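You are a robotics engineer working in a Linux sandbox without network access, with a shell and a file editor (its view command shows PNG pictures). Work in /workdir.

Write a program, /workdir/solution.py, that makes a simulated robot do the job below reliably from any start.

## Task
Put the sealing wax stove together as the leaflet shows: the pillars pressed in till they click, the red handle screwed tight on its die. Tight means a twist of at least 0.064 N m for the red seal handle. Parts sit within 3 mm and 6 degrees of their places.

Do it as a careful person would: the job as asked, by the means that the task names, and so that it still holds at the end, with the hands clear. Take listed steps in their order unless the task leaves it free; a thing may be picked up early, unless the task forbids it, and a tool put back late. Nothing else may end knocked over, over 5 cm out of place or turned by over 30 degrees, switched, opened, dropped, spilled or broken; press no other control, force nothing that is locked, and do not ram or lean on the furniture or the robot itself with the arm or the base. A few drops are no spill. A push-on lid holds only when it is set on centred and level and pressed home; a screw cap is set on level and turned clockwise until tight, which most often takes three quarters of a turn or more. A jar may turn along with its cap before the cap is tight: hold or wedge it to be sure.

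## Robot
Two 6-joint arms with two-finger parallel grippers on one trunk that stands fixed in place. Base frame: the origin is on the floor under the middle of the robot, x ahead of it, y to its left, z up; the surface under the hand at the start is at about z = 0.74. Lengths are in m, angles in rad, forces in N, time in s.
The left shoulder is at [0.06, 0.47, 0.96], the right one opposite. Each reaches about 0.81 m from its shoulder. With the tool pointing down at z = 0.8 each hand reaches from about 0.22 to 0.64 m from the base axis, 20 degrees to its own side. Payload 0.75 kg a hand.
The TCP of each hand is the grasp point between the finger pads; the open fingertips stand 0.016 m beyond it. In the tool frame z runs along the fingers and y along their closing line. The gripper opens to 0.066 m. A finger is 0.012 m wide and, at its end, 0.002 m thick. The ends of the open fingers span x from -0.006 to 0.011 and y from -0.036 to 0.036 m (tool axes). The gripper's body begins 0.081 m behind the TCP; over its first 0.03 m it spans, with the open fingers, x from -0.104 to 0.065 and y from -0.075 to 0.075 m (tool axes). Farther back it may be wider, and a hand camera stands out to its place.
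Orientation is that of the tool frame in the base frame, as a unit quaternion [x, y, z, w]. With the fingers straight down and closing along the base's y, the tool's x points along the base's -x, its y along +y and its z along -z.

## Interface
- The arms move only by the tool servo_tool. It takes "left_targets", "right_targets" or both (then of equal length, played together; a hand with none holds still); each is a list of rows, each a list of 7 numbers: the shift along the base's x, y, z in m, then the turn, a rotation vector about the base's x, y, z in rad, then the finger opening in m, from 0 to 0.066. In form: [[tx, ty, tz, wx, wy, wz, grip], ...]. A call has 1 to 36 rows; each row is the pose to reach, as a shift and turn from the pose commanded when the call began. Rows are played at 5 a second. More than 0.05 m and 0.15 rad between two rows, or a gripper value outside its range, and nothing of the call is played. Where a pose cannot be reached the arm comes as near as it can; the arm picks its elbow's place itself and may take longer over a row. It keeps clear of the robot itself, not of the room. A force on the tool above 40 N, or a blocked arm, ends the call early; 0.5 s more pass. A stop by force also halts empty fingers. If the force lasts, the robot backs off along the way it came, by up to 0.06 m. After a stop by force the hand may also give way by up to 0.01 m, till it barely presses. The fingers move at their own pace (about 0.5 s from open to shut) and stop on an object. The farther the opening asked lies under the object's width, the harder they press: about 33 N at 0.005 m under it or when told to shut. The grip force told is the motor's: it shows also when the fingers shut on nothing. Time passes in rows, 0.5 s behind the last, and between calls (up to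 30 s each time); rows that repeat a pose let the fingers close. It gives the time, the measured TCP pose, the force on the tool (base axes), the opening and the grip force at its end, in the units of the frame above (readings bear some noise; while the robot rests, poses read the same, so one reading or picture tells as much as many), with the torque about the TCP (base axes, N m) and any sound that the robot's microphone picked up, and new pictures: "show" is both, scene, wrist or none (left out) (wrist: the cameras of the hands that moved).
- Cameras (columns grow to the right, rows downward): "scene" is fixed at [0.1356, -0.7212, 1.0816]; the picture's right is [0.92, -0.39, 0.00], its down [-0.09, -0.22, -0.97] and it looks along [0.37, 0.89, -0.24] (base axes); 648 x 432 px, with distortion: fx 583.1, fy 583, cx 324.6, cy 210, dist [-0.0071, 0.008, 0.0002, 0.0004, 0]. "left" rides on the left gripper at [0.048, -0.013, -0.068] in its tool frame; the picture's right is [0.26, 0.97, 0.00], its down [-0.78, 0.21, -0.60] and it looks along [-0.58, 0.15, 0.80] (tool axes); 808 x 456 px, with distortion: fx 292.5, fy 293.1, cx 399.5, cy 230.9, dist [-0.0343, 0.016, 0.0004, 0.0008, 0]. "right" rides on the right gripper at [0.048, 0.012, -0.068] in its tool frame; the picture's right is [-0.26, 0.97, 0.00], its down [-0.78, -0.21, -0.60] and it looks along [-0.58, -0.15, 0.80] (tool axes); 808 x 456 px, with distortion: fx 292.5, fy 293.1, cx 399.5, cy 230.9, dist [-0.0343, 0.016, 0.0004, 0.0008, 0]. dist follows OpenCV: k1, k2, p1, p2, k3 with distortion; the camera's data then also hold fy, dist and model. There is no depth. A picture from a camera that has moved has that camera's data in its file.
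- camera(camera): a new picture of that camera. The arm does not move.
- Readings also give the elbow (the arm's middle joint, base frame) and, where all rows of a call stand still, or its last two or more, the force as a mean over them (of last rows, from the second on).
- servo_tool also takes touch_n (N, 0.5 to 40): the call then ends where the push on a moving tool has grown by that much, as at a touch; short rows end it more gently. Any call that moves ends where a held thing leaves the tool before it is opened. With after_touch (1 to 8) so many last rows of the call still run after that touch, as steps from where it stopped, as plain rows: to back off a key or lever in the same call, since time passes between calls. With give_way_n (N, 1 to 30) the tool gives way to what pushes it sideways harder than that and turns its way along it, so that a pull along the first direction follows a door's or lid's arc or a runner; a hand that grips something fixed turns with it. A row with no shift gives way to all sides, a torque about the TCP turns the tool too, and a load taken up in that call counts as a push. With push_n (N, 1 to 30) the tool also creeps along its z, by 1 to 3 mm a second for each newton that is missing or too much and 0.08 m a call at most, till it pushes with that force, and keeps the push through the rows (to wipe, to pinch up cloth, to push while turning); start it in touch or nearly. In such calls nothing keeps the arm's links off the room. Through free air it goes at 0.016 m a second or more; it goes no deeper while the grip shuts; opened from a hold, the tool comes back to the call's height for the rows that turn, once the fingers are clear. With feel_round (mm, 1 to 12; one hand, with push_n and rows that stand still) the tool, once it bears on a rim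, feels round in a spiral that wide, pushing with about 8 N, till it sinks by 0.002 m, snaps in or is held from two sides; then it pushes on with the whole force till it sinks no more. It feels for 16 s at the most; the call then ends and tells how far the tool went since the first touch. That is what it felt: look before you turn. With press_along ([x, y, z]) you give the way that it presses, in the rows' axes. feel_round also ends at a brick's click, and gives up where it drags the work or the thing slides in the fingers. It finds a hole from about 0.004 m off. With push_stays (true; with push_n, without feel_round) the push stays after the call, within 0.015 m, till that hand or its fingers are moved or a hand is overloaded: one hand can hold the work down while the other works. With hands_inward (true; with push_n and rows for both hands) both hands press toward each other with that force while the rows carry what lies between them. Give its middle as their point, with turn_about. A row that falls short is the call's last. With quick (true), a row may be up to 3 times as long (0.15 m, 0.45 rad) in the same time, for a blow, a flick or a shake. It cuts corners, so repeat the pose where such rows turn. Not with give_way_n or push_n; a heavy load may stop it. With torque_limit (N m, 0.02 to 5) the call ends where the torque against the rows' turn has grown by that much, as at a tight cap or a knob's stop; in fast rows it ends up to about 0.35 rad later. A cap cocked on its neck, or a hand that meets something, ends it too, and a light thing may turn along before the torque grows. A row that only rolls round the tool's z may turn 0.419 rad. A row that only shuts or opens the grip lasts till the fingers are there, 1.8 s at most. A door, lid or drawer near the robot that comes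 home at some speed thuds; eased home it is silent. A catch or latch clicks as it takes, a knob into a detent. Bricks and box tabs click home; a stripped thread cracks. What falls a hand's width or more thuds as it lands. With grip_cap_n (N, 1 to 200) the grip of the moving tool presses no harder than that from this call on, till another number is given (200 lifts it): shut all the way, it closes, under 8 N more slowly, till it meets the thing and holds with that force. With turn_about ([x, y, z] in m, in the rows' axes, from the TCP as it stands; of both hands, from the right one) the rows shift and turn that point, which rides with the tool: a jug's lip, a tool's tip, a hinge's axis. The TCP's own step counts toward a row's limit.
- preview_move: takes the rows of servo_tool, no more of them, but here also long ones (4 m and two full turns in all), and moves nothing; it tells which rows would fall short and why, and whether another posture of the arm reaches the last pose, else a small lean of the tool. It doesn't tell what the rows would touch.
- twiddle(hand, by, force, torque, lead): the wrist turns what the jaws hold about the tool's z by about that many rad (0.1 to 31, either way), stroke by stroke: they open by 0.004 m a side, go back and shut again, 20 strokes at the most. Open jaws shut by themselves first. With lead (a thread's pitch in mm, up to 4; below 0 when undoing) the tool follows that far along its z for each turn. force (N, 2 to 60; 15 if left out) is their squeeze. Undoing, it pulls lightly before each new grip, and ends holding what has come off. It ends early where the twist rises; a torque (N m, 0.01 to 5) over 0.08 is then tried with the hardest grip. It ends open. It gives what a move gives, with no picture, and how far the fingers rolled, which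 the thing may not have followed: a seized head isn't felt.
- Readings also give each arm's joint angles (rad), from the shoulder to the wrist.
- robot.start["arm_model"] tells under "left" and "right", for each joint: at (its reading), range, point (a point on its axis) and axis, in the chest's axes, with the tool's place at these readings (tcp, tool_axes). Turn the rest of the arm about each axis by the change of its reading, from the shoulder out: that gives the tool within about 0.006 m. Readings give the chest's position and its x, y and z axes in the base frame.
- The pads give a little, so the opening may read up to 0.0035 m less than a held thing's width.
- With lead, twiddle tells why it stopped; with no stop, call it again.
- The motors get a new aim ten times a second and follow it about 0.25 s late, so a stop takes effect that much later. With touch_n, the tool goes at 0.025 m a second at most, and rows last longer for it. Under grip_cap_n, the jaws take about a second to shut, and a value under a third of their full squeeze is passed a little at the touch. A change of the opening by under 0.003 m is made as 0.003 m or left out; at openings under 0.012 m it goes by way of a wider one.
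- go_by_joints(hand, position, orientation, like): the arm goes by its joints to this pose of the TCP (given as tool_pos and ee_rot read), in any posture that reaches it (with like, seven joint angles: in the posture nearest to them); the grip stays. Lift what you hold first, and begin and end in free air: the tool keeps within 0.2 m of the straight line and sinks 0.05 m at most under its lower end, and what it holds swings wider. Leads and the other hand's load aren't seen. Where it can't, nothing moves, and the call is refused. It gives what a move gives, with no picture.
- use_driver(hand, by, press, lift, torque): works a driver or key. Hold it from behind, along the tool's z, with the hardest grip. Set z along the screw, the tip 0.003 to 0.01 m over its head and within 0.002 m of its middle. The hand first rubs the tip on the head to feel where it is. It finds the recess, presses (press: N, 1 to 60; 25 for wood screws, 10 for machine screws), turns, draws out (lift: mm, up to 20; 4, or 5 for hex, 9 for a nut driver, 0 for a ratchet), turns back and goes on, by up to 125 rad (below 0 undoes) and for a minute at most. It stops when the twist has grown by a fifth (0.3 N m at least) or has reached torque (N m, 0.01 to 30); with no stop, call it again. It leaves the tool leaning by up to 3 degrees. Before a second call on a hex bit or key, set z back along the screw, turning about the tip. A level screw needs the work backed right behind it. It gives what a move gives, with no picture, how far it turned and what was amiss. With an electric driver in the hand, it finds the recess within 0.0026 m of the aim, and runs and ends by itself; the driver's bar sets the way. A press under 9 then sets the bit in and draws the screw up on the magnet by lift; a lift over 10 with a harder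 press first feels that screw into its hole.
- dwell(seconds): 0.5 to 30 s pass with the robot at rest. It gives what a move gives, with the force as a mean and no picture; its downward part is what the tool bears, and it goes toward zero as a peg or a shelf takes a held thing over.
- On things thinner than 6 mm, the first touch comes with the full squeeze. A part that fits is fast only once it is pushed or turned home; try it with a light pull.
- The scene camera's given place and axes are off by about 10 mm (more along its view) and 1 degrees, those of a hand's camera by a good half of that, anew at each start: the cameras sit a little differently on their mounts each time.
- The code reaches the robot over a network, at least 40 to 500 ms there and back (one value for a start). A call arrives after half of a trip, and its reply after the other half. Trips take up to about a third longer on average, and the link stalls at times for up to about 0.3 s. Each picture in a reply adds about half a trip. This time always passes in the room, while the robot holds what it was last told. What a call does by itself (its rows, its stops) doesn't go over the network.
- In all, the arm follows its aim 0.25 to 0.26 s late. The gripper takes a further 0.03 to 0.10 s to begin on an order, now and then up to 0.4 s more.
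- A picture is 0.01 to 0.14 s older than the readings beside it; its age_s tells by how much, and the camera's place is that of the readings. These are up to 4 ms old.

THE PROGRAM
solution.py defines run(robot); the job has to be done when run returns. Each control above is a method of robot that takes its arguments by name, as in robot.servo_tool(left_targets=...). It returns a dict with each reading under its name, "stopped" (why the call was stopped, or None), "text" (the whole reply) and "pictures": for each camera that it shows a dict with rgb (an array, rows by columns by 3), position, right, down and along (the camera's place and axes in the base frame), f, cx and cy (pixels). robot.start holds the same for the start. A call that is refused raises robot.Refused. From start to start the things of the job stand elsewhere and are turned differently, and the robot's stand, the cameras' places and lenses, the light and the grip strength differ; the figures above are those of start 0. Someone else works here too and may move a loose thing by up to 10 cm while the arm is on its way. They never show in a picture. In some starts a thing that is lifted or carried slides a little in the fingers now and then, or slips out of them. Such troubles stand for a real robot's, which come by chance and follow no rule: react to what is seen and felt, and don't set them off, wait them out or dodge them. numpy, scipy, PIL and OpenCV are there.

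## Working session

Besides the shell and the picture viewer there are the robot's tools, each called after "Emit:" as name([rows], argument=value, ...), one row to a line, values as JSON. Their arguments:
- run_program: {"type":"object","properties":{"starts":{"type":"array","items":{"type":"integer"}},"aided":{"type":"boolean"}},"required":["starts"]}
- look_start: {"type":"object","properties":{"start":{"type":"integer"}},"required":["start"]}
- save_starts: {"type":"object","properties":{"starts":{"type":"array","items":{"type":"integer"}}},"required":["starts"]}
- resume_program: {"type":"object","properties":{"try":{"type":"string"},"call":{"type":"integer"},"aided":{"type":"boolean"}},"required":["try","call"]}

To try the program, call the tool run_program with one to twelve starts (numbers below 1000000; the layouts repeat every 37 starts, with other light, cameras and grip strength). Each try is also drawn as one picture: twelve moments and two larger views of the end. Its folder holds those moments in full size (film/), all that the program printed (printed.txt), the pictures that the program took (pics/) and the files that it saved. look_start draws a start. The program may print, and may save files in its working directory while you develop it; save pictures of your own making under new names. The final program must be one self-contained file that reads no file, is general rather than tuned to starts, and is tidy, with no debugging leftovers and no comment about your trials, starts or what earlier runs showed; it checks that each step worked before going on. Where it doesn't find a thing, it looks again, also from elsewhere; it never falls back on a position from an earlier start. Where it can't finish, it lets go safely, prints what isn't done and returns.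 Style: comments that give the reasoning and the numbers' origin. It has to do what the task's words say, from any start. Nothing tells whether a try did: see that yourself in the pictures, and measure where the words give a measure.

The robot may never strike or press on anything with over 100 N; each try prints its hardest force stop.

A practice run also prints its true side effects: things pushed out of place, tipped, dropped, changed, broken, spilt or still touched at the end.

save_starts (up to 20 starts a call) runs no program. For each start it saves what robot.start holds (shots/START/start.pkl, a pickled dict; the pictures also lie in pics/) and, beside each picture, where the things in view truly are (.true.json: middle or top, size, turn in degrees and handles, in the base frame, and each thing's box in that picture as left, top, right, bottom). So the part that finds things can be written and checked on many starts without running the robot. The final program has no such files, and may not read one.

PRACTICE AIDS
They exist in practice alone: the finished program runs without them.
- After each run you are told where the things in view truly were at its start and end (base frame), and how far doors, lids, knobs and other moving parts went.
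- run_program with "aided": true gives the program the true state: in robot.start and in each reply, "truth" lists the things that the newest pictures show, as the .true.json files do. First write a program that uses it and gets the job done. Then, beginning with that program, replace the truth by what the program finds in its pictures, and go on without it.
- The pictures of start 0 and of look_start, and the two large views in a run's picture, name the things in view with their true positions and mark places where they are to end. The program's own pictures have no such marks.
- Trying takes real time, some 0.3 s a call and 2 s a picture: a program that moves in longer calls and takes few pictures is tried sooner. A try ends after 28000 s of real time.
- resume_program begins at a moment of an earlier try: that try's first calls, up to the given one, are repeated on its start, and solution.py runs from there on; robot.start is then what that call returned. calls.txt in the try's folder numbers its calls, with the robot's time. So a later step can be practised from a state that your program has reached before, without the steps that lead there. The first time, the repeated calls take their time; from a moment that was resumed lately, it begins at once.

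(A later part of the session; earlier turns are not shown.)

```bash
cd /workdir/dev && cat x_job.py lo.sh; cat m_arm.py
```

```text
from m_job import *
import pickle, time, sys, types, os, traceback, builtins
U6=np.repeat([MM,DEG],3)
np.set_printoptions(precision=1,suppress=True,linewidth=190)
RESUME=None
class Log:
    def __init__(s, robot):
        s.r=robot; s.rec=[]; s.Refused=robot.Refused; s.start=robot.start; s.base=0; s.f=open('log.txt','w',buffering=1)
        s.rec.append(('start',{},s.pack(robot.start),{})); s.truth={}; s.things=[]; s.t=0; s.note(robot.start)
    def say(s,*a): builtins.print(s.n,*a,file=s.f)
    def note(s,o):
        s.last=o; s.t=o.get('time',s.t)
        if o.get('truth'):
            s.things=o['truth']
            for t in o['truth']: s.truth[t['name']]=t
    def pack(s,o):
        o=dict(o)
        if 'pictures' in o: o['pictures']={c:{k:v for k,v in p.items() if k!='rgb'} for c,p in o['pictures'].items()}
        for c in ('left','right','scene'): o.pop(c,None)
        return o
    def tag(s,**k): s.rec[-1][3].update(k)
    @property
    def n(s): return len(s.rec)-1+s.base
    def __getattr__(s,n):
        if n.startswith('__'): raise AttributeError(n)
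        f=getattr(s.r,n)
        def g(**k):
            try: o=f(**k)
            except s.Refused as e: s.say('   !! refused',n,str(e)[:200]); raise
            s.rec.append((n,k,s.pack(o),{})); s.note(o)
            if o.get('heard') or o.get('stopped') or 'out of reach' in o.get('text',''): s.say('   !!',o.get('heard'),o.get('stopped'),'OUT OF REACH'*('out of reach' in o.get('text','')))
            return o
        return g
    def save(s): pickle.dump((s.base,s.rec),open('log.pkl','wb'))
def register():
    m=types.ModuleType('sol'); m.__dict__.update(globals()); sys.modules['sol']=m; mod=Body.__module__
    for v in list(globals().values()):
        if isinstance(v,type) and v.__module__==mod: v.__module__='sol'
def checkpoint(w):
    r=w.robot; v=w.view; w.robot=w.view=None
    for h in w.hands: h.robot=None; h.reply=r.pack(h.reply)
    pickle.dump((w,r.n),open('ck_%03d.pkl'%r.n,'wb')); w.robot=r; w.view=v
    for h in w.hands: h.robot=r
def W_(w,p): return apply(inv(w.scene.work),p)/MM
def spy(r):
    say=r.say; S={}
    def wrap_(cls,name):
        def deco(f):
            old=getattr(cls,name); setattr(cls,name,lambda *a,**k:f(old,*a,**k))
        return deco
    def fs(f): return '%d/%.2f'%(f.count,f.share)
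    def TW(p): return (np.array(p)-np.array(r.truth['wax project board']['centre'])*[1,1,0]-[.05,-.02,.747])/MM
    def near(w,part):
        c=[t for t in r.things if part.name.split()[0] in t['name']]
        if not c: return ''
        t=min(c,key=lambda t:norm(TW(t['centre'])-W_(w,part.middle))); return 'true %s t%s y%s'%(TW(t['centre']).round(),t['tilt'],t['yaw'])
    def parts(w): return [(p.name,p.T,p.known) for p in w.scene.parts]
    @wrap_(Worker,'look')
    def _(old,w,h):
        T=h.T; hold=h.hold; v=old(w,h); S['w']=w
        r.tag(cam=v.T,tool=h.T,hand=h.name,mount=h.mount,opening=h.opening,base=w.scene.base.T,work=w.scene.work,parts=parts(w))
        say('look',fs(v.fit),'inn',change(T,h.T)/U6,'base',fs(v.base_fit),(change(w.scene.work,w.scene.base.T)/U6)[[0,1,2,5]])
        if h.held: m=w.scene.miss(h.held); say('   held',fs(v.held_fit),'slid',change(hold,h.hold,PINCH)/U6,'miss',m[0]/MM,'%.1f'%(m[1]/DEG),near(w,h.held))
        return v
    @wrap_(Worker,'sight')
    def _(old,w,h,p):
        T=p.T; ok=old(w,h,p); r.tag(parts=parts(w)); m=w.scene.miss(p)
        say('   sight',p.name,ok,fs(w.view.part_fit),'moved',change(T,p.T,p.middle)/U6,'at',W_(w,apply(p.T,(p.kind.points.min(0)+p.kind.points.max(0))/2)).round(),'t%.0f'%(angle(p.T[:3,2],EZ)/DEG),*(('miss',m[0]/MM,'%.1f'%(m[1]/DEG)) if norm(m[0])<.02 else ()),near(w,p)); return ok
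    def rep(h,tag,q):
        want=nudged(h.chain.forward(q),h.error.at(q))
        say(tag,h.name[0],'t%.0f'%r.t,'off',change(want,h.T)/U6,'F',h.reply[h.name+'_contact_force'],'g%.1f'%(h.opening/MM),'q',h.q)
    @wrap_(Hand,'follow')
    def _(old,h,path,*a,**k): st=old(h,path,*a,**k); rep(h,'move',path[-1]); return st
    @wrap_(Hand,'squeeze')
    def _(old,h,*a,**k): q=h.q; old(h,*a,**k); rep(h,'grip',q)
    @wrap_(Scene,'scan')
    def _(old,sc,v):
        t=time.time(); h=old(sc,v); say('scan %.1fs'%(time.time()-t),'; '.join('%s %.2f %s%s d%.2f %s'%(n,q,'' if wh else 'cut ','OK' if k else '',norm(p-v.eye),(apply(inv(sc.work),p)/MM).round()) for n,q,wh,k,p in v.matches if q>.8)); return h
    @wrap_(Worker,'plan')
    def _(old,w,p):
        pl,d=old(w,p); P=p.T@pl.turn@pl.grasp; say('PLAN',p.name,pl.hand.name,'%.1f'%pl.cost,'direct' if d else 'aside','lean %.0f side %.0f spare %.0f'%(angle(pl.grasp[:3,2],-EZ)/DEG,np.arcsin(P[2,1])/DEG,(pl.gape-pl.width)/MM/2)); return pl,d
    @wrap_(Assembler,'plan_strokes')
    def _(old,w): h,T,a=old(w); say('STROKES',h.name,'%.0f lean %.0f'%(a/DEG,angle(T[:3,2],-EZ)/DEG)); return h,T,a
    @wrap_(Assembler,'stroke')
    def _(old,w,h,a): t=old(w,h,a); say('TWIST %.2f'%t,near(w,w.scene.handle)); return t
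    @wrap_(Worker,'way_is_free')
    def _(old,w,h,stops):
        ok=old(w,h,stops); S['n']=0 if ok else S.get('n',0)+1
        if S['n']>=16: say('   !! NO FREE WAY'); S['n']=0
        return ok
    for name in ('place','fit_pillar','fit_handle'):
        @wrap_(Assembler,name)
        def _(old,w,p):
            checkpoint(w); say('--- STEP',p.name,'t',r.t)
            try: old(w,p)
            except Trouble as e: say('TROUBLE',e); raise
    for name in ('recover','inspect','finish'):
        @wrap_(Assembler,name)
        def _(old,w,*a,name=name):
            say('---',name)
            try: old(w,*a)
            except Trouble as e: say('TROUBLE in',name,e); raise
final_run=run
def run(robot):
    register(); r=Log(robot); spy(r); t0=time.time()
    try:
        if RESUME:
            w,r.base=pickle.load(open(RESUME,'rb')); w.robot=r; K=kinds()
            for h in w.hands: h.robot=r
            for p in w.scene.parts: p.kind=K[p.name]
            w.assemble(); w.finish(); print([p.name for p in w.scene.parts if not p.seated])
        else: final_run(r)
    except Exception: traceback.print_exc(file=sys.stdout)
    finally: r.save(); r.say('END real %.0f'%(time.time()-t0))
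#!/bin/bash
# digest of a run's log
for d in /workdir/runs/$1; do echo "== $(basename $d) $(tail -1 $d/log.txt)"; grep -E "TROUBLE|PLAN|!!|STROKES|False|scan" $d/log.txt | grep -v "snap None" | cut -c1-${2:-130}; echo "twists $(grep TWIST $d/log.txt | awk '{print $3}' | tr '\n' ' ') snaps $(grep -c 'snap' $d/log.txt)"; done
from m_kin import *
# ------------------------------------------------------------ moving one hand

OPEN = 0.066
ROWS_A_CALL = 36
STIFFNESS = np.array([43, 265, 227, 10, 37, 10])  # N m per rad, of each joint


class Play:
    """How far each joint rests from its command: sag, and friction either way.

    lag = sag * lever + bias - way * (friction + loaded * |lever|), where way is
    the sign of the joint's last movement.  The four figures per joint start from
    measured means (mrad) and are learnt from every free move.
    """

    MEAN = np.array([[0, 0, 1.5, 0], [27, 0, 4, 14], [9, 0, 3, 6],
                     [4, 0, 3, 0], [4, 0, 4, 0], [0, 0, 3, 0]]) * 1e-3
    SIGMA = np.array([[0, 1, 1, 0], [8, 4, 3, 5], [5, 3, 3, 3],
                      [4, 2, 2, 1], [4, 2, 2, 1], [0, 2, 2, 0]]) * 1e-3
    SCATTER = 3e-3

    def __init__(self, chain):
        self.chain, self.figures = chain, self.MEAN.copy()
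        self.cov = np.array([np.diag(s ** 2) for s in self.SIGMA])

    def terms(self, q, way):
        lever = self.chain.levers(q)
        return np.c_[lever, np.ones(6), -way, -way * np.abs(lever)]

    def lag(self, q, way):
        return (self.terms(q, way) * self.figures).sum(1)

    def learn(self, q, way, lag):
        for j, h in enumerate(self.terms(q, way)):
            miss = lag[j] - h @ self.figures[j]
            if abs(way[j]) == 1 and abs(miss) < 0.03:
                gain = self.cov[j] @ h / (h @ self.cov[j] @ h + self.SCATTER ** 2)
                self.figures[j] += gain * miss
                self.cov[j] += np.diag(self.SIGMA[j] ** 2) * 0.01 - np.outer(gain, h @ self.cov[j])


def between(A, B, shift, turn):
    """Poses from A (left out) to B in steps of at most this shift and turn."""
    d = change(A, B)
    n = max(1, int(np.ceil(max(norm(d[:3]) / shift, norm(d[3:]) / turn))))
    return [nudged(A, d * k / n) for k in range(1, n + 1)]


class Hand:
    """One arm with its gripper and camera.  T is where the tool truly is."""

    def __init__(self, robot, name):
        self.robot, self.name = robot, name
        start = robot.start
        self.chain = Chain(start["arm_model"][name], np.array(start["chest position"]))
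        self.held, self.hold, self.grip, self.heard = None, None, OPEN, ""
        self.take_in(start)
        self.error, self.play = PoseError(self.chain, self.q), Play(self.chain)
        self.command, self.in_step = self.read, False
        self.mount = inv(self.read) @ View(start["pictures"][name]).told

    def take_in(self, reply):
        self.reply = reply
        R = Rotation.from_quat(reply[self.name + "_ee_rot"]).as_matrix()
        self.read = pose(reply[self.name + "_tool_pos"], R)
        angles = np.delete(reply[self.name + "_joint angles"], 2) * self.chain.signs
        self.q = self.chain.inverse(self.read, angles)
        self.opening = reply[self.name + "_grip_width"]
        self.heard += reply.get("heard", "") + " "

    @property
    def T(self):
        return nudged(self.read, self.error.at(self.q))

    def joints_for(self, T, like):
        """The joint readings at which the tool truly lies at T."""
        q = self.chain.inverse(T, like)
        for _ in range(2):
            q = self.chain.inverse(nudged(T, -self.error.at(q)), q)
        return q

    def send(self, commands, grip=None, **options):
        """Play these commanded poses, in as many calls as it takes; tells what stopped them."""
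        self.grip = self.grip if grip is None else float(np.clip(grip, 0, OPEN))
        queue = list(commands)
        while queue:
            # A row may be 0.05 m and 0.15 rad long; a rotation vector folds over at half a turn.
            rows = [np.zeros(6)]
            while queue and len(rows) <= ROWS_A_CALL and norm(rows[-1][3:]) < 2.6:
                step = change(self.command, queue[0]) - rows[-1]
                parts = np.ceil(max(norm(step[:3]) / 0.0495, norm(step[3:]) / 0.149, 1))
                rows.append(rows[-1] + step / parts)
                if parts == 1:
                    queue.pop(0)
            targets = [row.tolist() + [self.grip] for row in rows[1:]]
            self.take_in(self.robot.servo_tool(**{self.name + "_targets": targets}, **options))
            if self.reply["stopped"] or "out of reach" in self.reply["text"]:
                # The robot then takes the measured pose for its command.
                self.command, self.in_step = self.read, False
                return self.reply["stopped"] or "out of reach"
            self.command = nudged(self.command, rows[-1])
        return None

    def squeeze(self, opening, force=200):
        """Move the fingers alone; such a row lasts till they are there."""
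        self.send([self.command], grip=opening, grip_cap_n=force)

    def commanded(self, q, way, push=(0, 0, 0)):
        """The pose to command for the joints to read q while the tool pushes with this force."""
        torque = self.chain.jacobian(q)[:3].T @ push
        return self.chain.forward(q - self.play.lag(q, way) + torque / STIFFNESS)

    def follow(self, path, settle=True, push=(0, 0, 0), free=True, **options):
        """Play joint angles, leading each joint by its sag and friction."""
        start, way, commands = self.q, np.zeros(6), []
        for before, q in zip([start] + path, path):
            way = np.clip(way + (q - before) / 0.002, -1, 1)
            commands.append(self.commanded(q, way, push))
        if not settle:
            return self.send(commands, **options)
        # A joint left at the edge of its friction creeps on, so the lead is taken back on arrival.
        stopped = self.send(commands + commands[-1:] * 2 + [self.commanded(path[-1], np.zeros(6))], **options)
        if free and self.in_step:
            moved = (np.abs(self.q - start) > 0.01) * way
            self.play.learn(self.q, moved, self.q - self.chain.inverse(commands[-1], self.q))
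        return stopped

    def line(self, waypoints, step):
        """Joint angles that take the tool straight through these true poses."""
        path, here, q = [], self.T, self.q
        for goal in waypoints:
            for T in between(here, goal, step, 4 * step):
                q = self.joints_for(T, q)
                path.append(q)
            here = goal
        return path

    def move(self, *waypoints, step=0.03, **options):
        return self.follow(self.line(waypoints, step), **options)

    def swing(self, stops, **options):
        """Go through free air from one set of joint angles to the next, at a brisk pace."""
        path = []
        for a, b in zip([self.q] + stops, stops):
            poses = [self.chain.forward(q) for q in np.linspace(a, b, 5)]
            pace = max(max(norm(d[:3]) / 0.044, norm(d[3:]) / 0.125) for d in map(change, poses, poses[1:]))
            path += list(np.linspace(a, b, 2 + int(max(4 * pace, np.abs(b - a).max() / 0.15)))[1:])
        stopped = self.follow(path, **options)
        if not stopped and not self.in_step:
            self.fix_command()
        return stopped

    def fix_command(self):
        """Rows count from the command, which isn't told; going by the joints sets it outright."""
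        C = self.command
        try:
            self.take_in(self.robot.go_by_joints(
                hand=self.name, position=C[:3, 3].tolist(), like=np.insert(self.q * self.chain.signs, 2, 0).tolist(),
                orientation=Rotation.from_matrix(C[:3, :3]).as_quat().tolist()))
            self.in_step = not self.reply["stopped"]
        except self.robot.Refused:
            pass

    def strain(self, T):
        """How awkward each of these true tool poses is to work at."""
        return self.chain.strain(self.chain.inverse(T @ inv(self.T) @ self.read))

    def centred(self, point):
        """The tool's pose, moved along its closing line till this point is midway between the pads."""
        T = self.T
        return shifted(T, T[:3, 1] * (T[:3, 1] @ (point - T[:3, 3])))

    def heading(self, p):
        return np.arctan2(*(p - self.chain.shoulder)[1::-1])

    def viewpoints(self, p, distance, aside=0.0):
        """Tool poses from which the camera sees this point above the fingertips, and their costs."""
        sight = self.mount[:3, 3] + distance * self.mount[:3, :3] @ unit([0, -0.3, 1])
        leans = np.arange(-15, 60, 5) * DEG
        poses = np.array([pose(p - R @ sight, R) for R in leaning(self.heading(p), leans, aside)])
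        return poses, self.strain(poses) + (leans / 0.7) ** 2

    def calibrate(self):
        """Find how the camera sits on the hand; tells whether the fingers showed well enough."""
        view = View(self.robot.camera(camera=self.name)["pictures"][self.name])
        mount, share = find_mount(view, inv(self.read) @ view.told, self.opening)
        self.mount = mount
        return share > 0.7

    def picture(self):
        view = View(self.robot.camera(camera=self.name)["pictures"][self.name])
        view.T, view.hidden = self.T @ self.mount, finger_mask(view, self.mount, self.opening)
        return view

    def locate(self, view, landmarks, blockers, guess=None):
        """Correct the hand's pose by the landmarks in its newest picture; tells whether they showed."""
        cov, pivot = self.error.advance(self.q), self.T[:3, 3]
        view.T = self.T @ self.mount

        def sample(v):
            return visible_edges(v, landmarks, blockers)

        prior, starts = view.T, [view.T if guess is None else guess]
        fit = best_fit([view], sample, view, starts, cov, (8, 4, 2), pivot)
        # A true fit meets 80 to 95 % of the edges; with fewer it may have caught on the wrong ones.
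        if fit.share < 0.8:
            starts, view.T = [view.T], prior
            starts += likely_poses([view], sample, view, 2 * cov, pivot, 3) + likely_poses([view], sample, view, cov, pivot, 1.5)
            fit = best_fit([view], sample, view, starts, cov, (6, 3, 2), pivot)
        view.fit = fit
        found = fit.share > 0.5 and fit.count > 20
        if found:
            self.error.correct(change(self.read, view.T @ inv(self.mount)), fit.info)
        view.T = self.T @ self.mount
        return found
```

Emit:
run_program(starts=[4,26,22,33], aided=true)

```text
start 4: the program ran to its end; ended at 672 s after 404 calls; force stops 0; side effects: none; picture: runs/017_start4/film.png
truly, at the start (base frame, m): tea light middle [0.493, 0.364, 0.757], turned 134.0 degrees; copper hob plate middle [0.415, 0.14, 0.761], turned -90.0 degrees; wax melting spoon middle [0.411, -0.126, 0.758], turned -80.0 degrees; square brass seal die middle [0.674, -0.262, 0.758], turned -17.0 degrees; brass pillar middle [0.475, 0.24, 0.78], turned 90.0 degrees; brass pillar middle [0.475, 0.3, 0.78], turned 90.0 degrees; brass pillar middle [0.545, 0.24, 0.78], turned 90.0 degrees; brass pillar middle [0.545, 0.3, 0.78], turned 90.0 degrees; red seal handle middle [0.719, -0.193, 0.752], turned 158.0 degrees; wax project board middle [0.505, 0.05, 0.75], turned -90.0 degrees; walnut stove base middle [0.555, 0.03, 0.784], turned -90.0 degrees
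truly, at the end (base frame, m): tea light middle [0.552, 0.082, 0.765], turned 105.0 degrees; copper hob plate middle [0.553, 0.082, 0.812], turned -93.0 degrees; wax melting spoon middle [0.55, 0.036, 0.814], turned -93.0 degrees; square brass seal die middle [0.522, -0.037, 0.768], turned -6.0 degrees; brass pillar middle [0.575, 0.102, 0.787], turned 88.0 degrees; brass pillar middle [0.533, 0.104, 0.787], turned 73.0 degrees; brass pillar middle [0.573, 0.06, 0.787], turned 72.0 degrees; brass pillar middle [0.531, 0.062, 0.787], turned 88.0 degrees; red seal handle middle [0.522, -0.037, 0.807], turned 27.0 degrees; wax project board middle [0.505, 0.05, 0.75], turned -90.0 degrees
Mishap: the handle can't be got hold of
The stove is assembled.

start 26: the program ran to its end; ended at 603 s after 341 calls; force stops 0; side effects: none; picture: runs/017_start26/film.png
truly, at the start (base frame, m): tea light middle [0.291, 0.334, 0.757], turned -40.0 degrees; copper hob plate middle [0.365, 0.19, 0.761], turned -90.0 degrees; wax melting spoon middle [0.385, -0.147, 0.758], turned 40.0 degrees; square brass seal die middle [0.543, -0.26, 0.753], turned 75.0 degrees; brass pillar middle [0.425, 0.29, 0.78], turned 90.0 degrees; brass pillar middle [0.425, 0.35, 0.78], turned 90.0 degrees; brass pillar middle [0.495, 0.29, 0.78], turned 90.0 degrees; brass pillar middle [0.495, 0.35, 0.78], turned 90.0 degrees; red seal handle middle [0.369, 0.015, 0.759], turned 53.0 degrees; wax project board middle [0.455, 0.1, 0.75], turned -90.0 degrees; walnut stove base middle [0.505, 0.08, 0.784], turned -90.0 degrees; wax stove leaflet middle [0.757, 0.065, 0.873], turned -87.0 degrees
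truly, at the end (base frame, m): tea light middle [0.504, 0.13, 0.765], turned 103.0 degrees; copper hob plate middle [0.503, 0.13, 0.812], turned -90.0 degrees; wax melting spoon middle [0.503, 0.086, 0.814], turned -89.0 degrees; square brass seal die middle [0.479, 0.011, 0.768], turned 87.0 degrees; brass pillar middle [0.524, 0.152, 0.787], turned 90.0 degrees; brass pillar middle [0.482, 0.152, 0.787], turned 75.0 degrees; brass pillar middle [0.525, 0.11, 0.787], turned 75.0 degrees; brass pillar middle [0.483, 0.11, 0.787], turned 59.0 degrees; red seal handle middle [0.479, 0.011, 0.807], turned 95.0 degrees; wax project board middle [0.455, 0.1, 0.75], turned -90.0 degrees; keepsake box middle [0.465, -0.635, 0.755], turned -90.0 degrees; folded red t-shirt middle [0.5, -0.637, 0.775], turned -89.0 degrees; walnut stove base middle [0.504, 0.081, 0.784], turned -90.0 degrees; folded green t-shirt middle [0.508, -0.636, 0.754], turned -91.0 degrees
The stove is assembled.

start 22: the program ran to its end; ended at 504 s after 321 calls; force stops 0; side effects: none; picture: runs/017_start22/film.png
truly, at the start (base frame, m): tea light middle [0.495, 0.168, 0.757], turned -78.0 degrees; copper hob plate middle [0.365, 0.14, 0.761], turned -90.0 degrees; wax melting spoon middle [0.338, -0.147, 0.754], turned 77.0 degrees; square brass seal die middle [0.405, -0.06, 0.76], turned -102.0 degrees; brass pillar middle [0.425, 0.24, 0.78], turned 90.0 degrees; brass pillar middle [0.425, 0.3, 0.78], turned 90.0 degrees; brass pillar middle [0.495, 0.24, 0.78], turned 90.0 degrees; brass pillar middle [0.495, 0.3, 0.78], turned 90.0 degrees; red seal handle middle [0.665, -0.155, 0.752], turned -145.0 degrees; wax project board middle [0.455, 0.05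, 0.75], turned -90.0 degrees; walnut stove base middle [0.505, 0.03, 0.784], turned -90.0 degrees
truly, at the end (base frame, m): tea light middle [0.506, 0.08, 0.765], turned -83.0 degrees; copper hob plate middle [0.506, 0.081, 0.812], turned -91.0 degrees; wax melting spoon middle [0.506, 0.035, 0.814], turned -91.0 degrees; square brass seal die middle [0.48, -0.039, 0.768], turned 176.0 degrees; brass pillar middle [0.528, 0.101, 0.787], turned 80.0 degrees; brass pillar middle [0.486, 0.102, 0.787], turned 58.0 degrees; brass pillar middle [0.527, 0.059, 0.787], turned 72.0 degrees; brass pillar middle [0.485, 0.06, 0.787], turned 59.0 degrees; red seal handle middle [0.48, -0.039, 0.807], turned -65.0 degrees; wax project board middle [0.455, 0.05, 0.75], turned -90.0 degrees
The stove is assembled.

start 33: the program ran to its end; ended at 877 s after 479 calls; force stops 0; side effects: none; picture: runs/017_start33/film.png
truly, at the start (base frame, m): tea light middle [0.429, 0.07, 0.757], turned -135.0 degrees; copper hob plate middle [0.465, 0.19, 0.761], turned -90.0 degrees; wax melting spoon middle [0.565, -0.099, 0.754], turned 116.0 degrees; square brass seal die middle [0.478, -0.081, 0.76], turned 11.0 degrees; brass pillar middle [0.525, 0.29, 0.78], turned 90.0 degrees; brass pillar middle [0.525, 0.35, 0.78], turned 90.0 degrees; brass pillar middle [0.595, 0.29, 0.78], turned 90.0 degrees; brass pillar middle [0.595, 0.35, 0.78], turned 90.0 degrees; red seal handle middle [0.69, -0.213, 0.759], turned 37.0 degrees; wax project board middle [0.555, 0.1, 0.75], turned -90.0 degrees; walnut stove base middle [0.605, 0.08, 0.784], turned -90.0 degrees
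truly, at the end (base frame, m): tea light middle [0.604, 0.131, 0.765], turned -124.0 degrees; copper hob plate middle [0.603, 0.132, 0.812], turned -90.0 degrees; wax melting spoon middle [0.603, 0.087, 0.814], turned -90.0 degrees; square brass seal die middle [0.578, 0.011, 0.768], turned 87.0 degrees; brass pillar middle [0.624, 0.153, 0.787], turned 91.0 degrees; brass pillar middle [0.582, 0.152, 0.787], turned 61.0 degrees; brass pillar middle [0.624, 0.111, 0.787], turned 76.0 degrees; brass pillar middle [0.582, 0.11, 0.787], turned 75.0 degrees; red seal handle middle [0.578, 0.011, 0.807], turned -180.0 degrees
Mishap: the handle slipped out of the fingers
The stove is assembled.
```

```bash
cd /workdir/dev && ./lo.sh '017_*' 120 | grep -v "scan"
```

```text
== 017_start22 321 END real 896
17 PLAN tea light left 0.2 direct lean 10 side 0 spare 9
36 PLAN pillar left 0.0 direct lean 20 side 0 spare 9
68 PLAN pillar left 0.0 direct lean 15 side 0 spare 9
97 PLAN pillar left 0.0 direct lean 15 side 0 spare 9
125 PLAN pillar left 0.0 direct lean 10 side 0 spare 9
153 PLAN hob left 0.1 direct lean 10 side 0 spare 5
171 PLAN spoon right 1.3 direct lean 30 side -4 spare 9
192 PLAN die right 0.5 direct lean 15 side 1 spare 9
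210 PLAN handle right 4.1 aside lean 90 side 23 spare 4
212 PLAN handle right 5.6 aside lean 80 side 26 spare 4
227 PLAN handle right 1.6 direct lean 55 side -0 spare 9
244 STROKES right 130 lean 25
twists -0.03 0.01 -0.06 -0.00 -0.05 0.05 0.03 0.07 0.20 0.15 0.11  snaps 4
== 017_start26 341 END real 1119
18 PLAN tea light left 0.7 direct lean 10 side -0 spare 9
25 PLAN tea light left 1.1 direct lean 25 side -3 spare 9
44 PLAN pillar left 0.0 direct lean 15 side 0 spare 9
73 PLAN pillar left 0.0 direct lean 10 side 0 spare 9
107 PLAN pillar left 0.0 direct lean 15 side 0 spare 9
143 PLAN pillar left 0.0 direct lean 10 side 0 spare 9
172 PLAN hob left 0.1 direct lean 10 side 0 spare 5
191 PLAN spoon right 0.8 aside lean 11 side 9 spare 9
211 PLAN spoon left 0.3 direct lean 25 side -4 spare 9
230 PLAN die right 1.2 direct lean 25 side -5 spare 9
250 PLAN handle left 2.3 direct lean 60 side 7 spare 9
270 STROKES left 125 lean 35
twists 0.03 -0.02 0.04 0.06 0.03 0.04 0.05 0.03 0.25 0.24  snaps 4
== 017_start33 479 END real 1693
14 PLAN tea light left 0.7 direct lean 25 side -1 spare 9
35 PLAN pillar left 0.4 direct lean 30 side 0 spare 9
61 PLAN pillar left 0.2 direct lean 25 side 0 spare 9
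88 PLAN pillar left 0.1 direct lean 25 side 0 spare 9
117 PLAN pillar left 0.0 direct lean 15 side 0 spare 9
143 PLAN hob left 0.5 direct lean 30 side 0 spare 5
161 PLAN spoon right 1.9 aside lean 36 side -8 spare 9
177 PLAN spoon left 1.7 direct lean 45 side 3 spare 9
201 PLAN die right 4.0 direct lean 40 side -2 spare 9
222 PLAN handle right 4.3 aside lean 80 side -26 spare 4
241 PLAN handle right 1.6 direct lean 45 side 0 spare 9
252    !! None stopped in row 4 (right hand): the held thing left the tool; the commanded pose is now the measured one 
252 TROUBLE the handle slipped out of the fingers
263 PLAN handle right 1.6 direct lean 50 side 1 spare 9
281 STROKES left 60 lean 45
twists -0.04 -0.08 -0.05 -0.03 -0.07 -0.07 -0.06 -0.02 -0.06 -0.18 -0.15 -0.12 -0.13 -0.04 -0.07 -0.13 -0.13 -0.00 0.14 0.04 0.07 0.11 0.01 0.11 0.06 0.10 0.13 0.11 0.10 0.13 0.20  snaps 4
== 017_start4 404 END real 1316
14 PLAN tea light left 0.6 direct lean 15 side 0 spare 9
34 PLAN pillar left 0.3 direct lean 25 side 0 spare 9
60 PLAN pillar left 0.1 direct lean 20 side 0 spare 9
86 PLAN pillar left 0.1 direct lean 20 side 0 spare 9
112 PLAN pillar left 0.0 direct lean 15 side 0 spare 9
139 PLAN hob left 0.3 direct lean 25 side 0 spare 5
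160 PLAN spoon left 0.9 direct lean 40 side 1 spare 9
179 PLAN die right 2.3 direct lean 50 side -6 spare 9
182    sight die False 129/0.12 moved [ 0. -0. -0.  0.  0.  0.] at [ 119. -292.   10.] t20 true [ 146. -354.    7.] t0 y
184 PLAN die right 0.9 direct lean 25 side 0 spare 9
202 PLAN handle right 7.1 aside lean 110 side -31 spare 4
204 PLAN handle right 8.4 aside lean 100 side 33 spare 4
207 PLAN handle right 7.2 aside lean 110 side -30 spare 4
210 PLAN handle right 8.5 aside lean 100 side 33 spare 4
213 PLAN handle right 7.2 aside lean 110 side -30 spare 4
216 PLAN handle right 8.5 aside lean 100 side 33 spare 4
219 PLAN handle right 7.3 aside lean 110 side -30 spare 4
222 PLAN handle right 7.5 aside lean 110 side -32 spare 4
239 TROUBLE the handle can't be got hold of
247 PLAN handle left 1.8 direct lean 50 side -0 spare 9
265 STROKES right 105 lean 35
twists -0.12 -0.03 -0.03 -0.07 0.05 -0.06 -0.07 -0.03 -0.06 -0.01 0.15 0.03 0.09 0.05 0.03 0.03 0.02 0.05 0.14 0.11 0.12 0.06  snaps 4
```

```bash
cd /workdir/runs && awk '$1>=179 && $1<=247' 017_start4/log.txt | grep -vE "^[0-9]+ look" | cut -c1-175
```

```text
179    sight spoon True 368/0.73 moved [ 0.4 -0.9 -0.1  0.1 -0.2 -0.2] at [-1.  6. 68.] t0 miss [ 0.3 -0.4  0.3] 0.3 true [-1.  5. 67.] t0 y-90.0
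179 --- STEP die t 205.4
179 PLAN die right 2.3 direct lean 50 side -6 spare 9
180 move l t209 off [0.9 0.1 0.9 0.  0.1 0. ] F [4.3, -2.1, 1.0] g22.3 q [-0.6 -0.4  2.2  0.   1.3  0. ]
181 move r t213 off [-0.   0.   1.9 -0.   0.1 -0.1] F [-0.9, 0.2, 0.0] g42.0 q [ 0.5  0.9  1.  -0.6  0.9  1. ]
182    sight die False 129/0.12 moved [ 0. -0. -0.  0.  0.  0.] at [ 119. -292.   10.] t20 true [ 146. -354.    7.] t0 y-89.0
182 scan 0.4s die 1.67 cut  d0.21 [ 146. -354.    2.]
183 move r t216 off [-0.7 -1.1 -1.6 -0.   0.  -0.3] F [15.5, 5.0, -0.4] g66.0 q [ 0.3  0.9  0.9 -0.1  1.1  0. ]
184 scan 0.7s die 1.67 OK d0.18 [ 146. -354.    2.]
184 PLAN die right 0.9 direct lean 25 side 0 spare 9
185 move r t219 off [-0.7 -1.4 -0.3 -0.1  0.1 -0.2] F [0.1, -0.5, -2.1] g42.0 q [ 0.3  0.8  1.1 -0.2  0.7  0.4]
186    sight die True 129/0.78 moved [ 1.  -0.1 -0.3 -0.2 -0.3 -0.4] at [ 147. -354.    6.] t0 true [ 146. -354.    7.] t0 y-89.0
187 move r t221 off [-0.6 -0.9  0.8  0.  -0.1 -0.2] F [-7.3, -2.4, -1.7] g42.0 q [ 0.3  1.   1.  -0.2  0.7  0.4]
188    sight die True 188/0.71 moved [ 0.3 -0.1  0.3 -0.3  2.   0. ] at [ 148. -354.    7.] t2 true [ 146. -354.    7.] t0 y-89.0
189 move r t222 off [-0.3 -0.4  1.2  0.1  0.2  0.1] F [-8.8, -2.1, 0.1] g42.0 q [ 0.3  1.1  0.8 -0.2  0.8  0.3]
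190    sight die True 237/0.69 moved [-0.7 -0.1  0.4  0.2  0.5 -0.1] at [ 147. -354.    7.] t2 true [ 146. -354.    7.] t0 y-89.0
191 grip r t224 off [-0.2 -0.2  0.4 -0.1  0.1 -0. ] F [-14.5, -4.1, 0.7] g23.1 q [ 0.3  1.1  0.8 -0.2  0.8  0.3]
192 move r t226 off [-1.6  1.1 -2.8  0.1  0.4  0.1] F [4.6, 1.3, -7.7] g23.1 q [ 0.3  1.   0.8 -0.2  0.9  0.3]
193    held 163/0.73 slid [ 0.2 -0.  -0.2 -0.7 -2.3  0.2] miss [ 172.1 -284.3   23.1] 1.2 true [ 144. -354.   44.] t1 y-89.0
194 move r t229 off [-1.2  0.3 -0.9 -0.1  0.4 -0. ] F [-12.0, -8.4, -2.4] g23.1 q [ 0.7  1.   0.7  0.3  1.1 -1. ]
195    held 162/0.74 slid [ 0.1 -0.1 -0.3  0.2  0.4  0.2] miss [ 1.1  0.4 35.7] 0.4 true [-25. -69.  57.] t1 y0.0
196 move r t232 off [-0.4 -0.7  0.2 -0.2 -0.   0.1] F [-7.8, -6.4, -1.9] g23.1 q [ 0.7  1.1  0.8  0.3  1.1 -1. ]
197    held 161/0.69 slid [-0.  -0.  -0.   0.6 -0.1  0.2] miss [-0.6 -0.6 15.2] 0.7 true [-27. -70.  37.] t0 y0.0
198 move r t234 off [-0.2  0.4  1.   0.1 -0.1  0.2] F [-5.1, -2.5, -1.8] g23.1 q [ 0.7  1.1  0.7  0.3  1.1 -1. ]
199    held 121/0.62 slid [-0.6 -0.3  0.9  0.6 -0.5  0.3] miss [0.3 1.6 6. ] 0.8 true [-26. -69.  28.] t0 y1.0
200 grip r t235 off [ 0.5  0.1 -0.6  0.2 -0.2  0. ] F [13.3, 10.4, -2.0] g33.2 q [ 0.7  1.1  0.7  0.3  1.1 -1. ]
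201 move r t236 off [-0.5 -0.3  0.7  0.2 -0.2  0. ] F [18.5, 14.0, -4.8] g33.2 q [ 0.6  1.   0.8  0.3  1.1 -1.1]
202    sight die True 127/0.74 moved [-0.  -0.1  0.6 -0.1  0.8  0.8] at [-27. -69.  22.] t1 miss [-0.4 -0.2  0.6] 1.0 true [-26. -69.  21.] t0 y1.0
202 --- STEP handle t 236.5
202 PLAN handle right 7.1 aside lean 110 side -31 spare 4
203 move r t243 off [ 1.7 -1.2 -0.4  0.1 -0.2 -0.2] F [9.0, 3.6, -2.0] g36.2 q [ 0.4  0.9  1.1  0.3  0.4 -1.4]
204    sight handle True 196/0.68 moved [ 0.3  1.3 -0.9  1.7  0.5  1.6] at [ 165. -223.    4.] t82 true [ 164. -223.    5.] t82 y158.0
204 PLAN handle right 8.4 aside lean 100 side 33 spare 4
206 move r t255 off [-0.9 -0.6 -1.2 -0.1  0.4 -0.1] F [2.1, 0.8, -2.1] g36.2 q [ 0.4  0.9  1.1 -0.1  0.5  2.1]
207    sight handle True 140/0.72 moved [ 0.1 -1.2 -0.3  0.3  0.1  0.2] at [ 165. -224.    4.] t82 true [ 164. -223.    5.] t82 y158.0
207 PLAN handle right 7.2 aside lean 110 side -30 spare 4
209 move r t267 off [ 0.8 -1.   0.8 -0.  -0.4 -0.2] F [4.0, 1.1, -1.5] g36.2 q [ 0.4  0.9  1.1  0.4  0.4 -1.6]
210    sight handle True 197/0.68 moved [ 0.   1.4  0.2 -0.2 -0.1 -0.1] at [ 165. -222.    4.] t82 true [ 164. -223.    5.] t82 y158.0
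210 PLAN handle right 8.5 aside lean 100 side 33 spare 4
212 move r t279 off [-0.1 -1.4 -1.6 -0.3  0.1  0. ] F [-5.1, -2.4, -1.8] g36.2 q [ 0.4  0.9  1.1 -0.1  0.5  2.1]
213    sight handle True 139/0.71 moved [-0.  -1.5 -0.3  0.5  0.1  0.3] at [ 165. -224.    4.] t81 true [ 164. -223.    5.] t82 y158.0
213 PLAN handle right 7.2 aside lean 110 side -30 spare 4
215 move r t290 off [-0.7  0.3  1.1 -0.1  0.   0.1] F [-8.3, -3.1, -1.2] g36.2 q [ 0.4  0.9  1.1  0.5  0.5 -1.6]
216    sight handle True 196/0.67 moved [ 0.1  1.5  0.2 -0.5 -0.  -0.2] at [ 165. -222.    4.] t82 true [ 164. -223.    5.] t82 y158.0
216 PLAN handle right 8.5 aside lean 100 side 33 spare 4
218 move r t302 off [-0.2  0.3  0.3 -0.1  0.   0.2] F [-4.2, -2.7, -1.7] g36.2 q [ 0.4  0.9  1.1 -0.1  0.5  2.1]
219    sight handle True 139/0.74 moved [-0.1 -1.5 -0.3  0.2 -0.   0.1] at [ 165. -224.    4.] t82 true [ 164. -223.    5.] t82 y158.0
219 PLAN handle right 7.3 aside lean 110 side -30 spare 4
221 move r t315 off [-0.2 -1.   0.7 -0.1 -0.  -0.2] F [-4.0, -1.6, -1.2] g36.2 q [ 0.4  0.9  1.1  0.4  0.4 -1.6]
222    sight handle True 201/0.69 moved [-0.1  1.3  0.7 -0.2  3.1  0.3] at [ 165. -222.    5.] t82 true [ 164. -223.    5.] t82 y158.0
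222 PLAN handle right 7.5 aside lean 110 side -32 spare 4
223 move r t321 off [ 1.6 -1.6  2.3  0.2 -0.5 -0.2] F [4.5, 2.3, -1.0] g36.2 q [ 0.4  0.9  1.2  0.4  0.4 -1.6]
224    sight handle True 184/0.66 moved [ 0.1  0.  -0.3  0.2 -0.  -0.1] at [ 165. -222.    4.] t82 true [ 164. -223.    5.] t82 y158.0
225 move r t323 off [-1.1  0.8 -0.6 -0.1  0.1  0.3] F [1.3, 0.5, -2.3] g36.2 q [ 0.4  1.1  0.9  0.4  0.4 -1.5]
226    sight handle True 269/0.64 moved [-0.3 -0.3 -0.  -0.3  0.1 -0.1] at [ 165. -223.    4.] t82 true [ 164. -223.    5.] t82 y158.0
227 move r t325 off [-0.3  0.8  1.5 -0.   0.2  0.2] F [-12.7, -4.8, 0.6] g36.2 q [ 0.4  1.2  0.7  0.3  0.5 -1.4]
228    sight handle True 321/0.63 moved [-0.7 -0.1  0.2 -0.3  0.1 -0.1] at [ 164. -223.    4.] t82 true [ 164. -223.    5.] t82 y158.0
229 move r t327 off [ 0.4  0.  -0.2  0.  -0.4 -0.2] F [0.0, -1.0, -2.0] g36.0 q [ 0.4  1.2  0.8  0.3  0.5 -1.4]
230    sight handle True 339/0.62 moved [ 0.1  0.2  0.2 -0.  -0.6 -0. ] at [ 164. -223.    5.] t82 true [ 164. -223.    5.] t82 y158.0
231 grip r t329 off [-0.7  0.7  1.   0.   0.4  0.3] F [-13.3, -5.4, 0.1] g26.4 q [ 0.4  1.2  0.7  0.3  0.5 -1.4]
232 move r t330 off [-0.1  0.1 -0.3  0.  -0.3  0.1] F [18.4, 7.8, -9.2] g26.4 q [ 0.4  1.1  0.8  0.3  0.5 -1.4]
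233    held 267/0.72 slid [-0.5 -0.1 -0.7  0.   1.3  0.1] miss [ 187.7 -187.4   16.4] 83.3 true [ 164. -223.   46.] t82 y159.0
234 move r t336 off [-1.3  0.3  0.8  0.1  0.1  0.2] F [-5.4, -8.6, -1.2] g26.4 q [ 1.   0.9  1.1 -0.   0.6 -0.1]
235    held 267/0.71 slid [-0.1 -0.3  0.1  0.1 -0.2  0.2] miss [-145.1   62.1    5.5] 83.3 true [-154.   23.   35.] t82 y145.0
236 move r t338 off [ 0.7  0.2  0.4  0.2 -0.1 -0.1] F [2.7, 5.7, -1.2] g26.4 q [ 1.   0.9  1.1 -0.   0.6 -0.1]
237 grip r t339 off [-0.8  0.5 -0.2  0.   0.2 -0. ] F [2.8, 5.5, -2.6] g39.4 q [ 1.   0.9  1.1 -0.   0.6 -0.1]
238 move r t340 off [-0.3  2.1  2.2  0.5 -0.   0.2] F [8.3, 14.6, -6.0] g39.4 q [ 1.   0.8  1.2 -0.   0.6 -0.1]
239    sight handle True 214/0.65 moved [-1.8  1.5 -0.6 -0.1 -0.1  1.5] at [-156.   22.   12.] t84 true [-156.   21.   13.] t83 y145.0
239 TROUBLE the handle can't be got hold of
239 --- recover
240 grip r t341 off [-1.  -2.  -0.8 -0.2  0.  -0. ] F [8.0, 15.1, -4.8] g51.3 q [ 1.   0.8  1.2 -0.   0.6 -0.1]
241 move r t342 off [-0.2  1.9  2.2  0.3 -0.2 -0. ] F [8.3, 14.3, -5.1] g51.3 q [ 1.   0.7  1.3 -0.   0.6 -0.1]
241 --- inspect
242 move r t346 off [ 1.5  0.9  1.7 -0.1 -0.4 -0. ] F [5.6, 2.6, 2.5] g51.3 q [ 0.5 -0.4  2.2 -0.1  1.2 -0. ]
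243 move l t349 off [-0.2 -0.5  0.  -0.2 -0.2  0.3] F [1.8, -2.6, -0.5] g66.0 q [-0.7  0.8  1.   0.   1.   0. ]
245    sight hob True 294/0.82 moved [ 0.3  0.1 -0.3 -0.1 -0.   0.1] at [-1. 51. 64.] t0 miss [ 0.3  0.1 -0.2] 0.1 true [-1. 51. 65.] t0 y-90.0
246    sight spoon True 349/0.72 moved [ 0.5 -0.6 -0.   0.2 -0.3 -0.1] at [-1.  6. 67.] t0 miss [ 0.6 -0.6  0. ] 0.4 true [-1.  5. 67.] t0 y-90.0
247    sight die True 83/0.71 moved [-0.2 -0.4 -0.8  0.7  1.3  0.7] at [-27. -69.  21.] t1 miss [-0.3 -0.3 -0.7] 1.6 true [-26. -69.  21.] t0 y1.0
247 --- STEP handle t 348.8
247 PLAN handle left 1.8 direct lean 50 side -0 spare 9
```

```bash
cd /workdir/dev && cat q5.py; for s in 4 33; do echo == $s; grep -E "TWIST|sight handle" ../runs/017_start$s/log.txt | awk '$1>=265' | sed -E 's/.*miss (\[[^]]*\]) ([0-9.]+) true.*/   miss \1 \2/' | paste - - | cut -c1-120; done
```

```text
from rv import *
import sys
for name in sys.argv[1:]:
    R=Run(name); ns=[int(l.split()[0]) for l in open(R.d+'/log.txt') if 'TWIST' in l]; out=[]
    for n in ns:
        _,k,o,_=R.rec[n-R.base]; h='left' if 'left_targets' in k else 'right'
        Rm=Rotation.from_quat(o[h+'_ee_rot']).as_matrix(); t=np.array(o[h+'_torque'])
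        o2=R.rec[n-R.base+1][2]; t2=np.array(o2[h+'_torque'])
        out.append('%.2f|%.2f|%.2f'%(t[2],-t@Rm[:,2],-t2@Rm[:,2]))
    print(name,' '.join(out))
    print('  heights',[l.split('miss')[1].split(']')[0].split()[-1] for l in open(R.d+'/log.txt') if 'sight handle' in l and 'miss' in l])
== 4
   miss [0.  0.5 3.5] 0.6	273 TWIST -0.03 true [-26. -69.  63.] t0 y-96.0
   miss [0.  0.2 4.1] 2.0	279 TWIST -0.03 true [-26. -69.  63.] t0 y158.0
   miss [0.  0.5 2.9] 0.8	285 TWIST -0.07 true [-26. -69.  63.] t0 y54.0
   miss [-0.   0.3  3.4] 2.1	291 TWIST 0.05 true [-26. -69.  62.] t0 y-53.0
   miss [0.2 0.9 1.8] 0.8	297 TWIST -0.06 true [-26. -69.  62.] t0 y-157.0
   miss [0.2 1.1 1.2] 0.6	303 TWIST -0.07 true [-26. -69.  62.] t0 y97.0
   miss [0.1 0.9 1. ] 0.5	309 TWIST -0.03 true [-26. -69.  61.] t0 y-8.0
   miss [-0.1  0.5  1.6] 2.1	315 TWIST -0.06 true [-27. -69.  61.] t1 y-113.0
   miss [0.2 0.8 0.4] 0.8	321 TWIST -0.01 true [-27. -69.  61.] t0 y142.0
   miss [0.  0.6 0.2] 0.7	327 TWIST 0.15 true [-26. -69.  60.] t0 y37.0
   miss [ 0.1  0.9 -0.6] 0.7	333 TWIST 0.03 true [-26. -69.  60.] t0 y29.0
   miss [ 0.1  0.8 -0.4] 0.7	339 TWIST 0.09 true [-27. -69.  60.] t0 y29.0
   miss [ 0.1  0.8 -0.5] 0.6	345 TWIST 0.05 true [-27. -69.  60.] t0 y29.0
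   miss [ 0.1  0.7 -0.4] 0.5	351 TWIST 0.03 true [-27. -69.  60.] t0 y29.0
   miss [ 0.1  0.8 -0.4] 0.6	357 TWIST 0.03 true [-27. -69.  60.] t0 y29.0
   miss [ 0.1  1.  -0.7] 0.5	363 TWIST 0.02 true [-29. -68.  60.] t0 y28.0
   miss [ 0.1 -0.2  1.1] 1.6	369 TWIST 0.05 true [-29. -68.  60.] t0 y28.0
   miss [ 0.1  0.9 -0.5] 0.5	375 TWIST 0.14 true [-33. -67.  60.] t0 y26.0
   miss [ 0.2  0.9 -0.7] 0.8	381 TWIST 0.11 true [-33. -67.  60.] t0 y26.0
   miss [ 0.1  0.8 -0.4] 0.6	387 TWIST 0.12 true [-33. -67.  60.] t0 y26.0
   miss [-0.1  0.4  0.5] 1.9	393 TWIST 0.06 true [-33. -67.  60.] t0 y26.0
   miss [0.  0.3 0.5] 1.8	
== 33
266    sight handle True 138/0.81 moved [ 0.5  0.  -1.4  0.  -0.2  0.7] at [-174. -134.   12.] t82 true [-174. -134.   1
270    sight handle True 238/0.76 moved [-0.3 -0.   0.4  0.1  0.1  0.1] at [-174. -135.   12.] t81 true [-174. -134.   1
289 TWIST -0.04 true [-27. -68.  64.] t1 y123.0	   miss [0.6 0.  4. ] 2.2
295 TWIST -0.08 true [-26. -69.  63.] t0 y63.0	   miss [0.8 0.  3.9] 2.6
301 TWIST -0.05 true [-26. -69.  63.] t1 y3.0	   miss [0.8 0.  3.5] 2.1
307 TWIST -0.03 true [-26. -69.  63.] t0 y-57.0	   miss [0.8 0.  3.3] 2.1
313 TWIST -0.07 true [-26. -69.  63.] t0 y-117.0	   miss [ 0.7 -0.   3.1] 2.1
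319 TWIST -0.07 true [-26. -69.  63.] t0 y-178.0	   miss [ 0.9 -0.1  2.8] 2.3
325 TWIST -0.06 true [-26. -69.  62.] t0 y122.0	   miss [0.7 0.  2.7] 2.2
331 TWIST -0.02 true [-26. -69.  62.] t0 y62.0	   miss [ 0.6 -0.1  2.5] 2.3
337 TWIST -0.06 true [-26. -69.  62.] t0 y2.0	   miss [ 0.8 -0.   2.3] 2.3
343 TWIST -0.18 true [-26. -69.  62.] t0 y-58.0	   miss [0.8 0.  2.3] 2.5
349 TWIST -0.15 true [-27. -68.  62.] t1 y-119.0	   miss [ 0.6 -0.1  1.9] 2.2
355 TWIST -0.12 true [-27. -68.  62.] t1 y-179.0	   miss [ 0.7 -0.1  1.8] 2.4
361 TWIST -0.13 true [-27. -69.  61.] t0 y122.0	   miss [ 0.7 -0.   1.5] 2.3
367 TWIST -0.04 true [-26. -69.  61.] t1 y62.0	   miss [0.5 0.  1.4] 2.2
373 TWIST -0.07 true [-27. -69.  61.] t1 y1.0	   miss [ 0.8 -0.1  1.2] 2.5
379 TWIST -0.13 true [-26. -69.  60.] t0 y-59.0	   miss [ 0.6 -0.   1. ] 2.2
385 TWIST -0.13 true [-27. -68.  60.] t0 y-119.0	   miss [ 0.7 -0.1  0.7] 2.2
391 TWIST -0.00 true [-26. -69.  60.] t0 y-178.0	   miss [ 0.7 -0.1  0.7] 2.6
397 TWIST 0.14 true [-26. -69.  60.] t0 y180.0	   miss [ 0.6 -0.1  0.5] 2.2
403 TWIST 0.04 true [-26. -69.  60.] t0 y180.0	   miss [ 0.5 -0.   0.5] 2.1
409 TWIST 0.07 true [-26. -69.  60.] t0 y180.0	   miss [ 0.7 -0.   0.7] 2.4
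415 TWIST 0.11 true [-26. -69.  60.] t0 y180.0	   miss [ 0.6 -0.1  0.6] 2.3
421 TWIST 0.01 true [-26. -69.  60.] t0 y180.0	   miss [ 0.6 -0.   0.5] 2.2
427 TWIST 0.11 true [-26. -69.  60.] t0 y180.0	   miss [ 0.8 -0.1  0.6] 2.5
433 TWIST 0.06 true [-26. -69.  60.] t0 y180.0	   miss [ 0.6 -0.1  0.5] 2.2
439 TWIST 0.10 true [-26. -69.  60.] t0 y180.0	   miss [ 0.6 -0.   0.5] 2.2
445 TWIST 0.13 true [-26. -69.  60.] t0 y180.0	   miss [ 0.6 -0.1  0.6] 2.3
451 TWIST 0.11 true [-26. -69.  60.] t0 y180.0	   miss [ 0.7 -0.1  0.6] 2.3
457 TWIST 0.10 true [-26. -69.  60.] t0 y180.0	   miss [ 0.6 -0.1  0.6] 2.3
463 TWIST 0.13 true [-26. -69.  60.] t0 y180.0	   miss [ 0.7 -0.   0.6] 2.3
469 TWIST 0.20 true [-26. -69.  60.] t0 y180.0	   miss [ 0.7 -0.   0.6] 2.4
```

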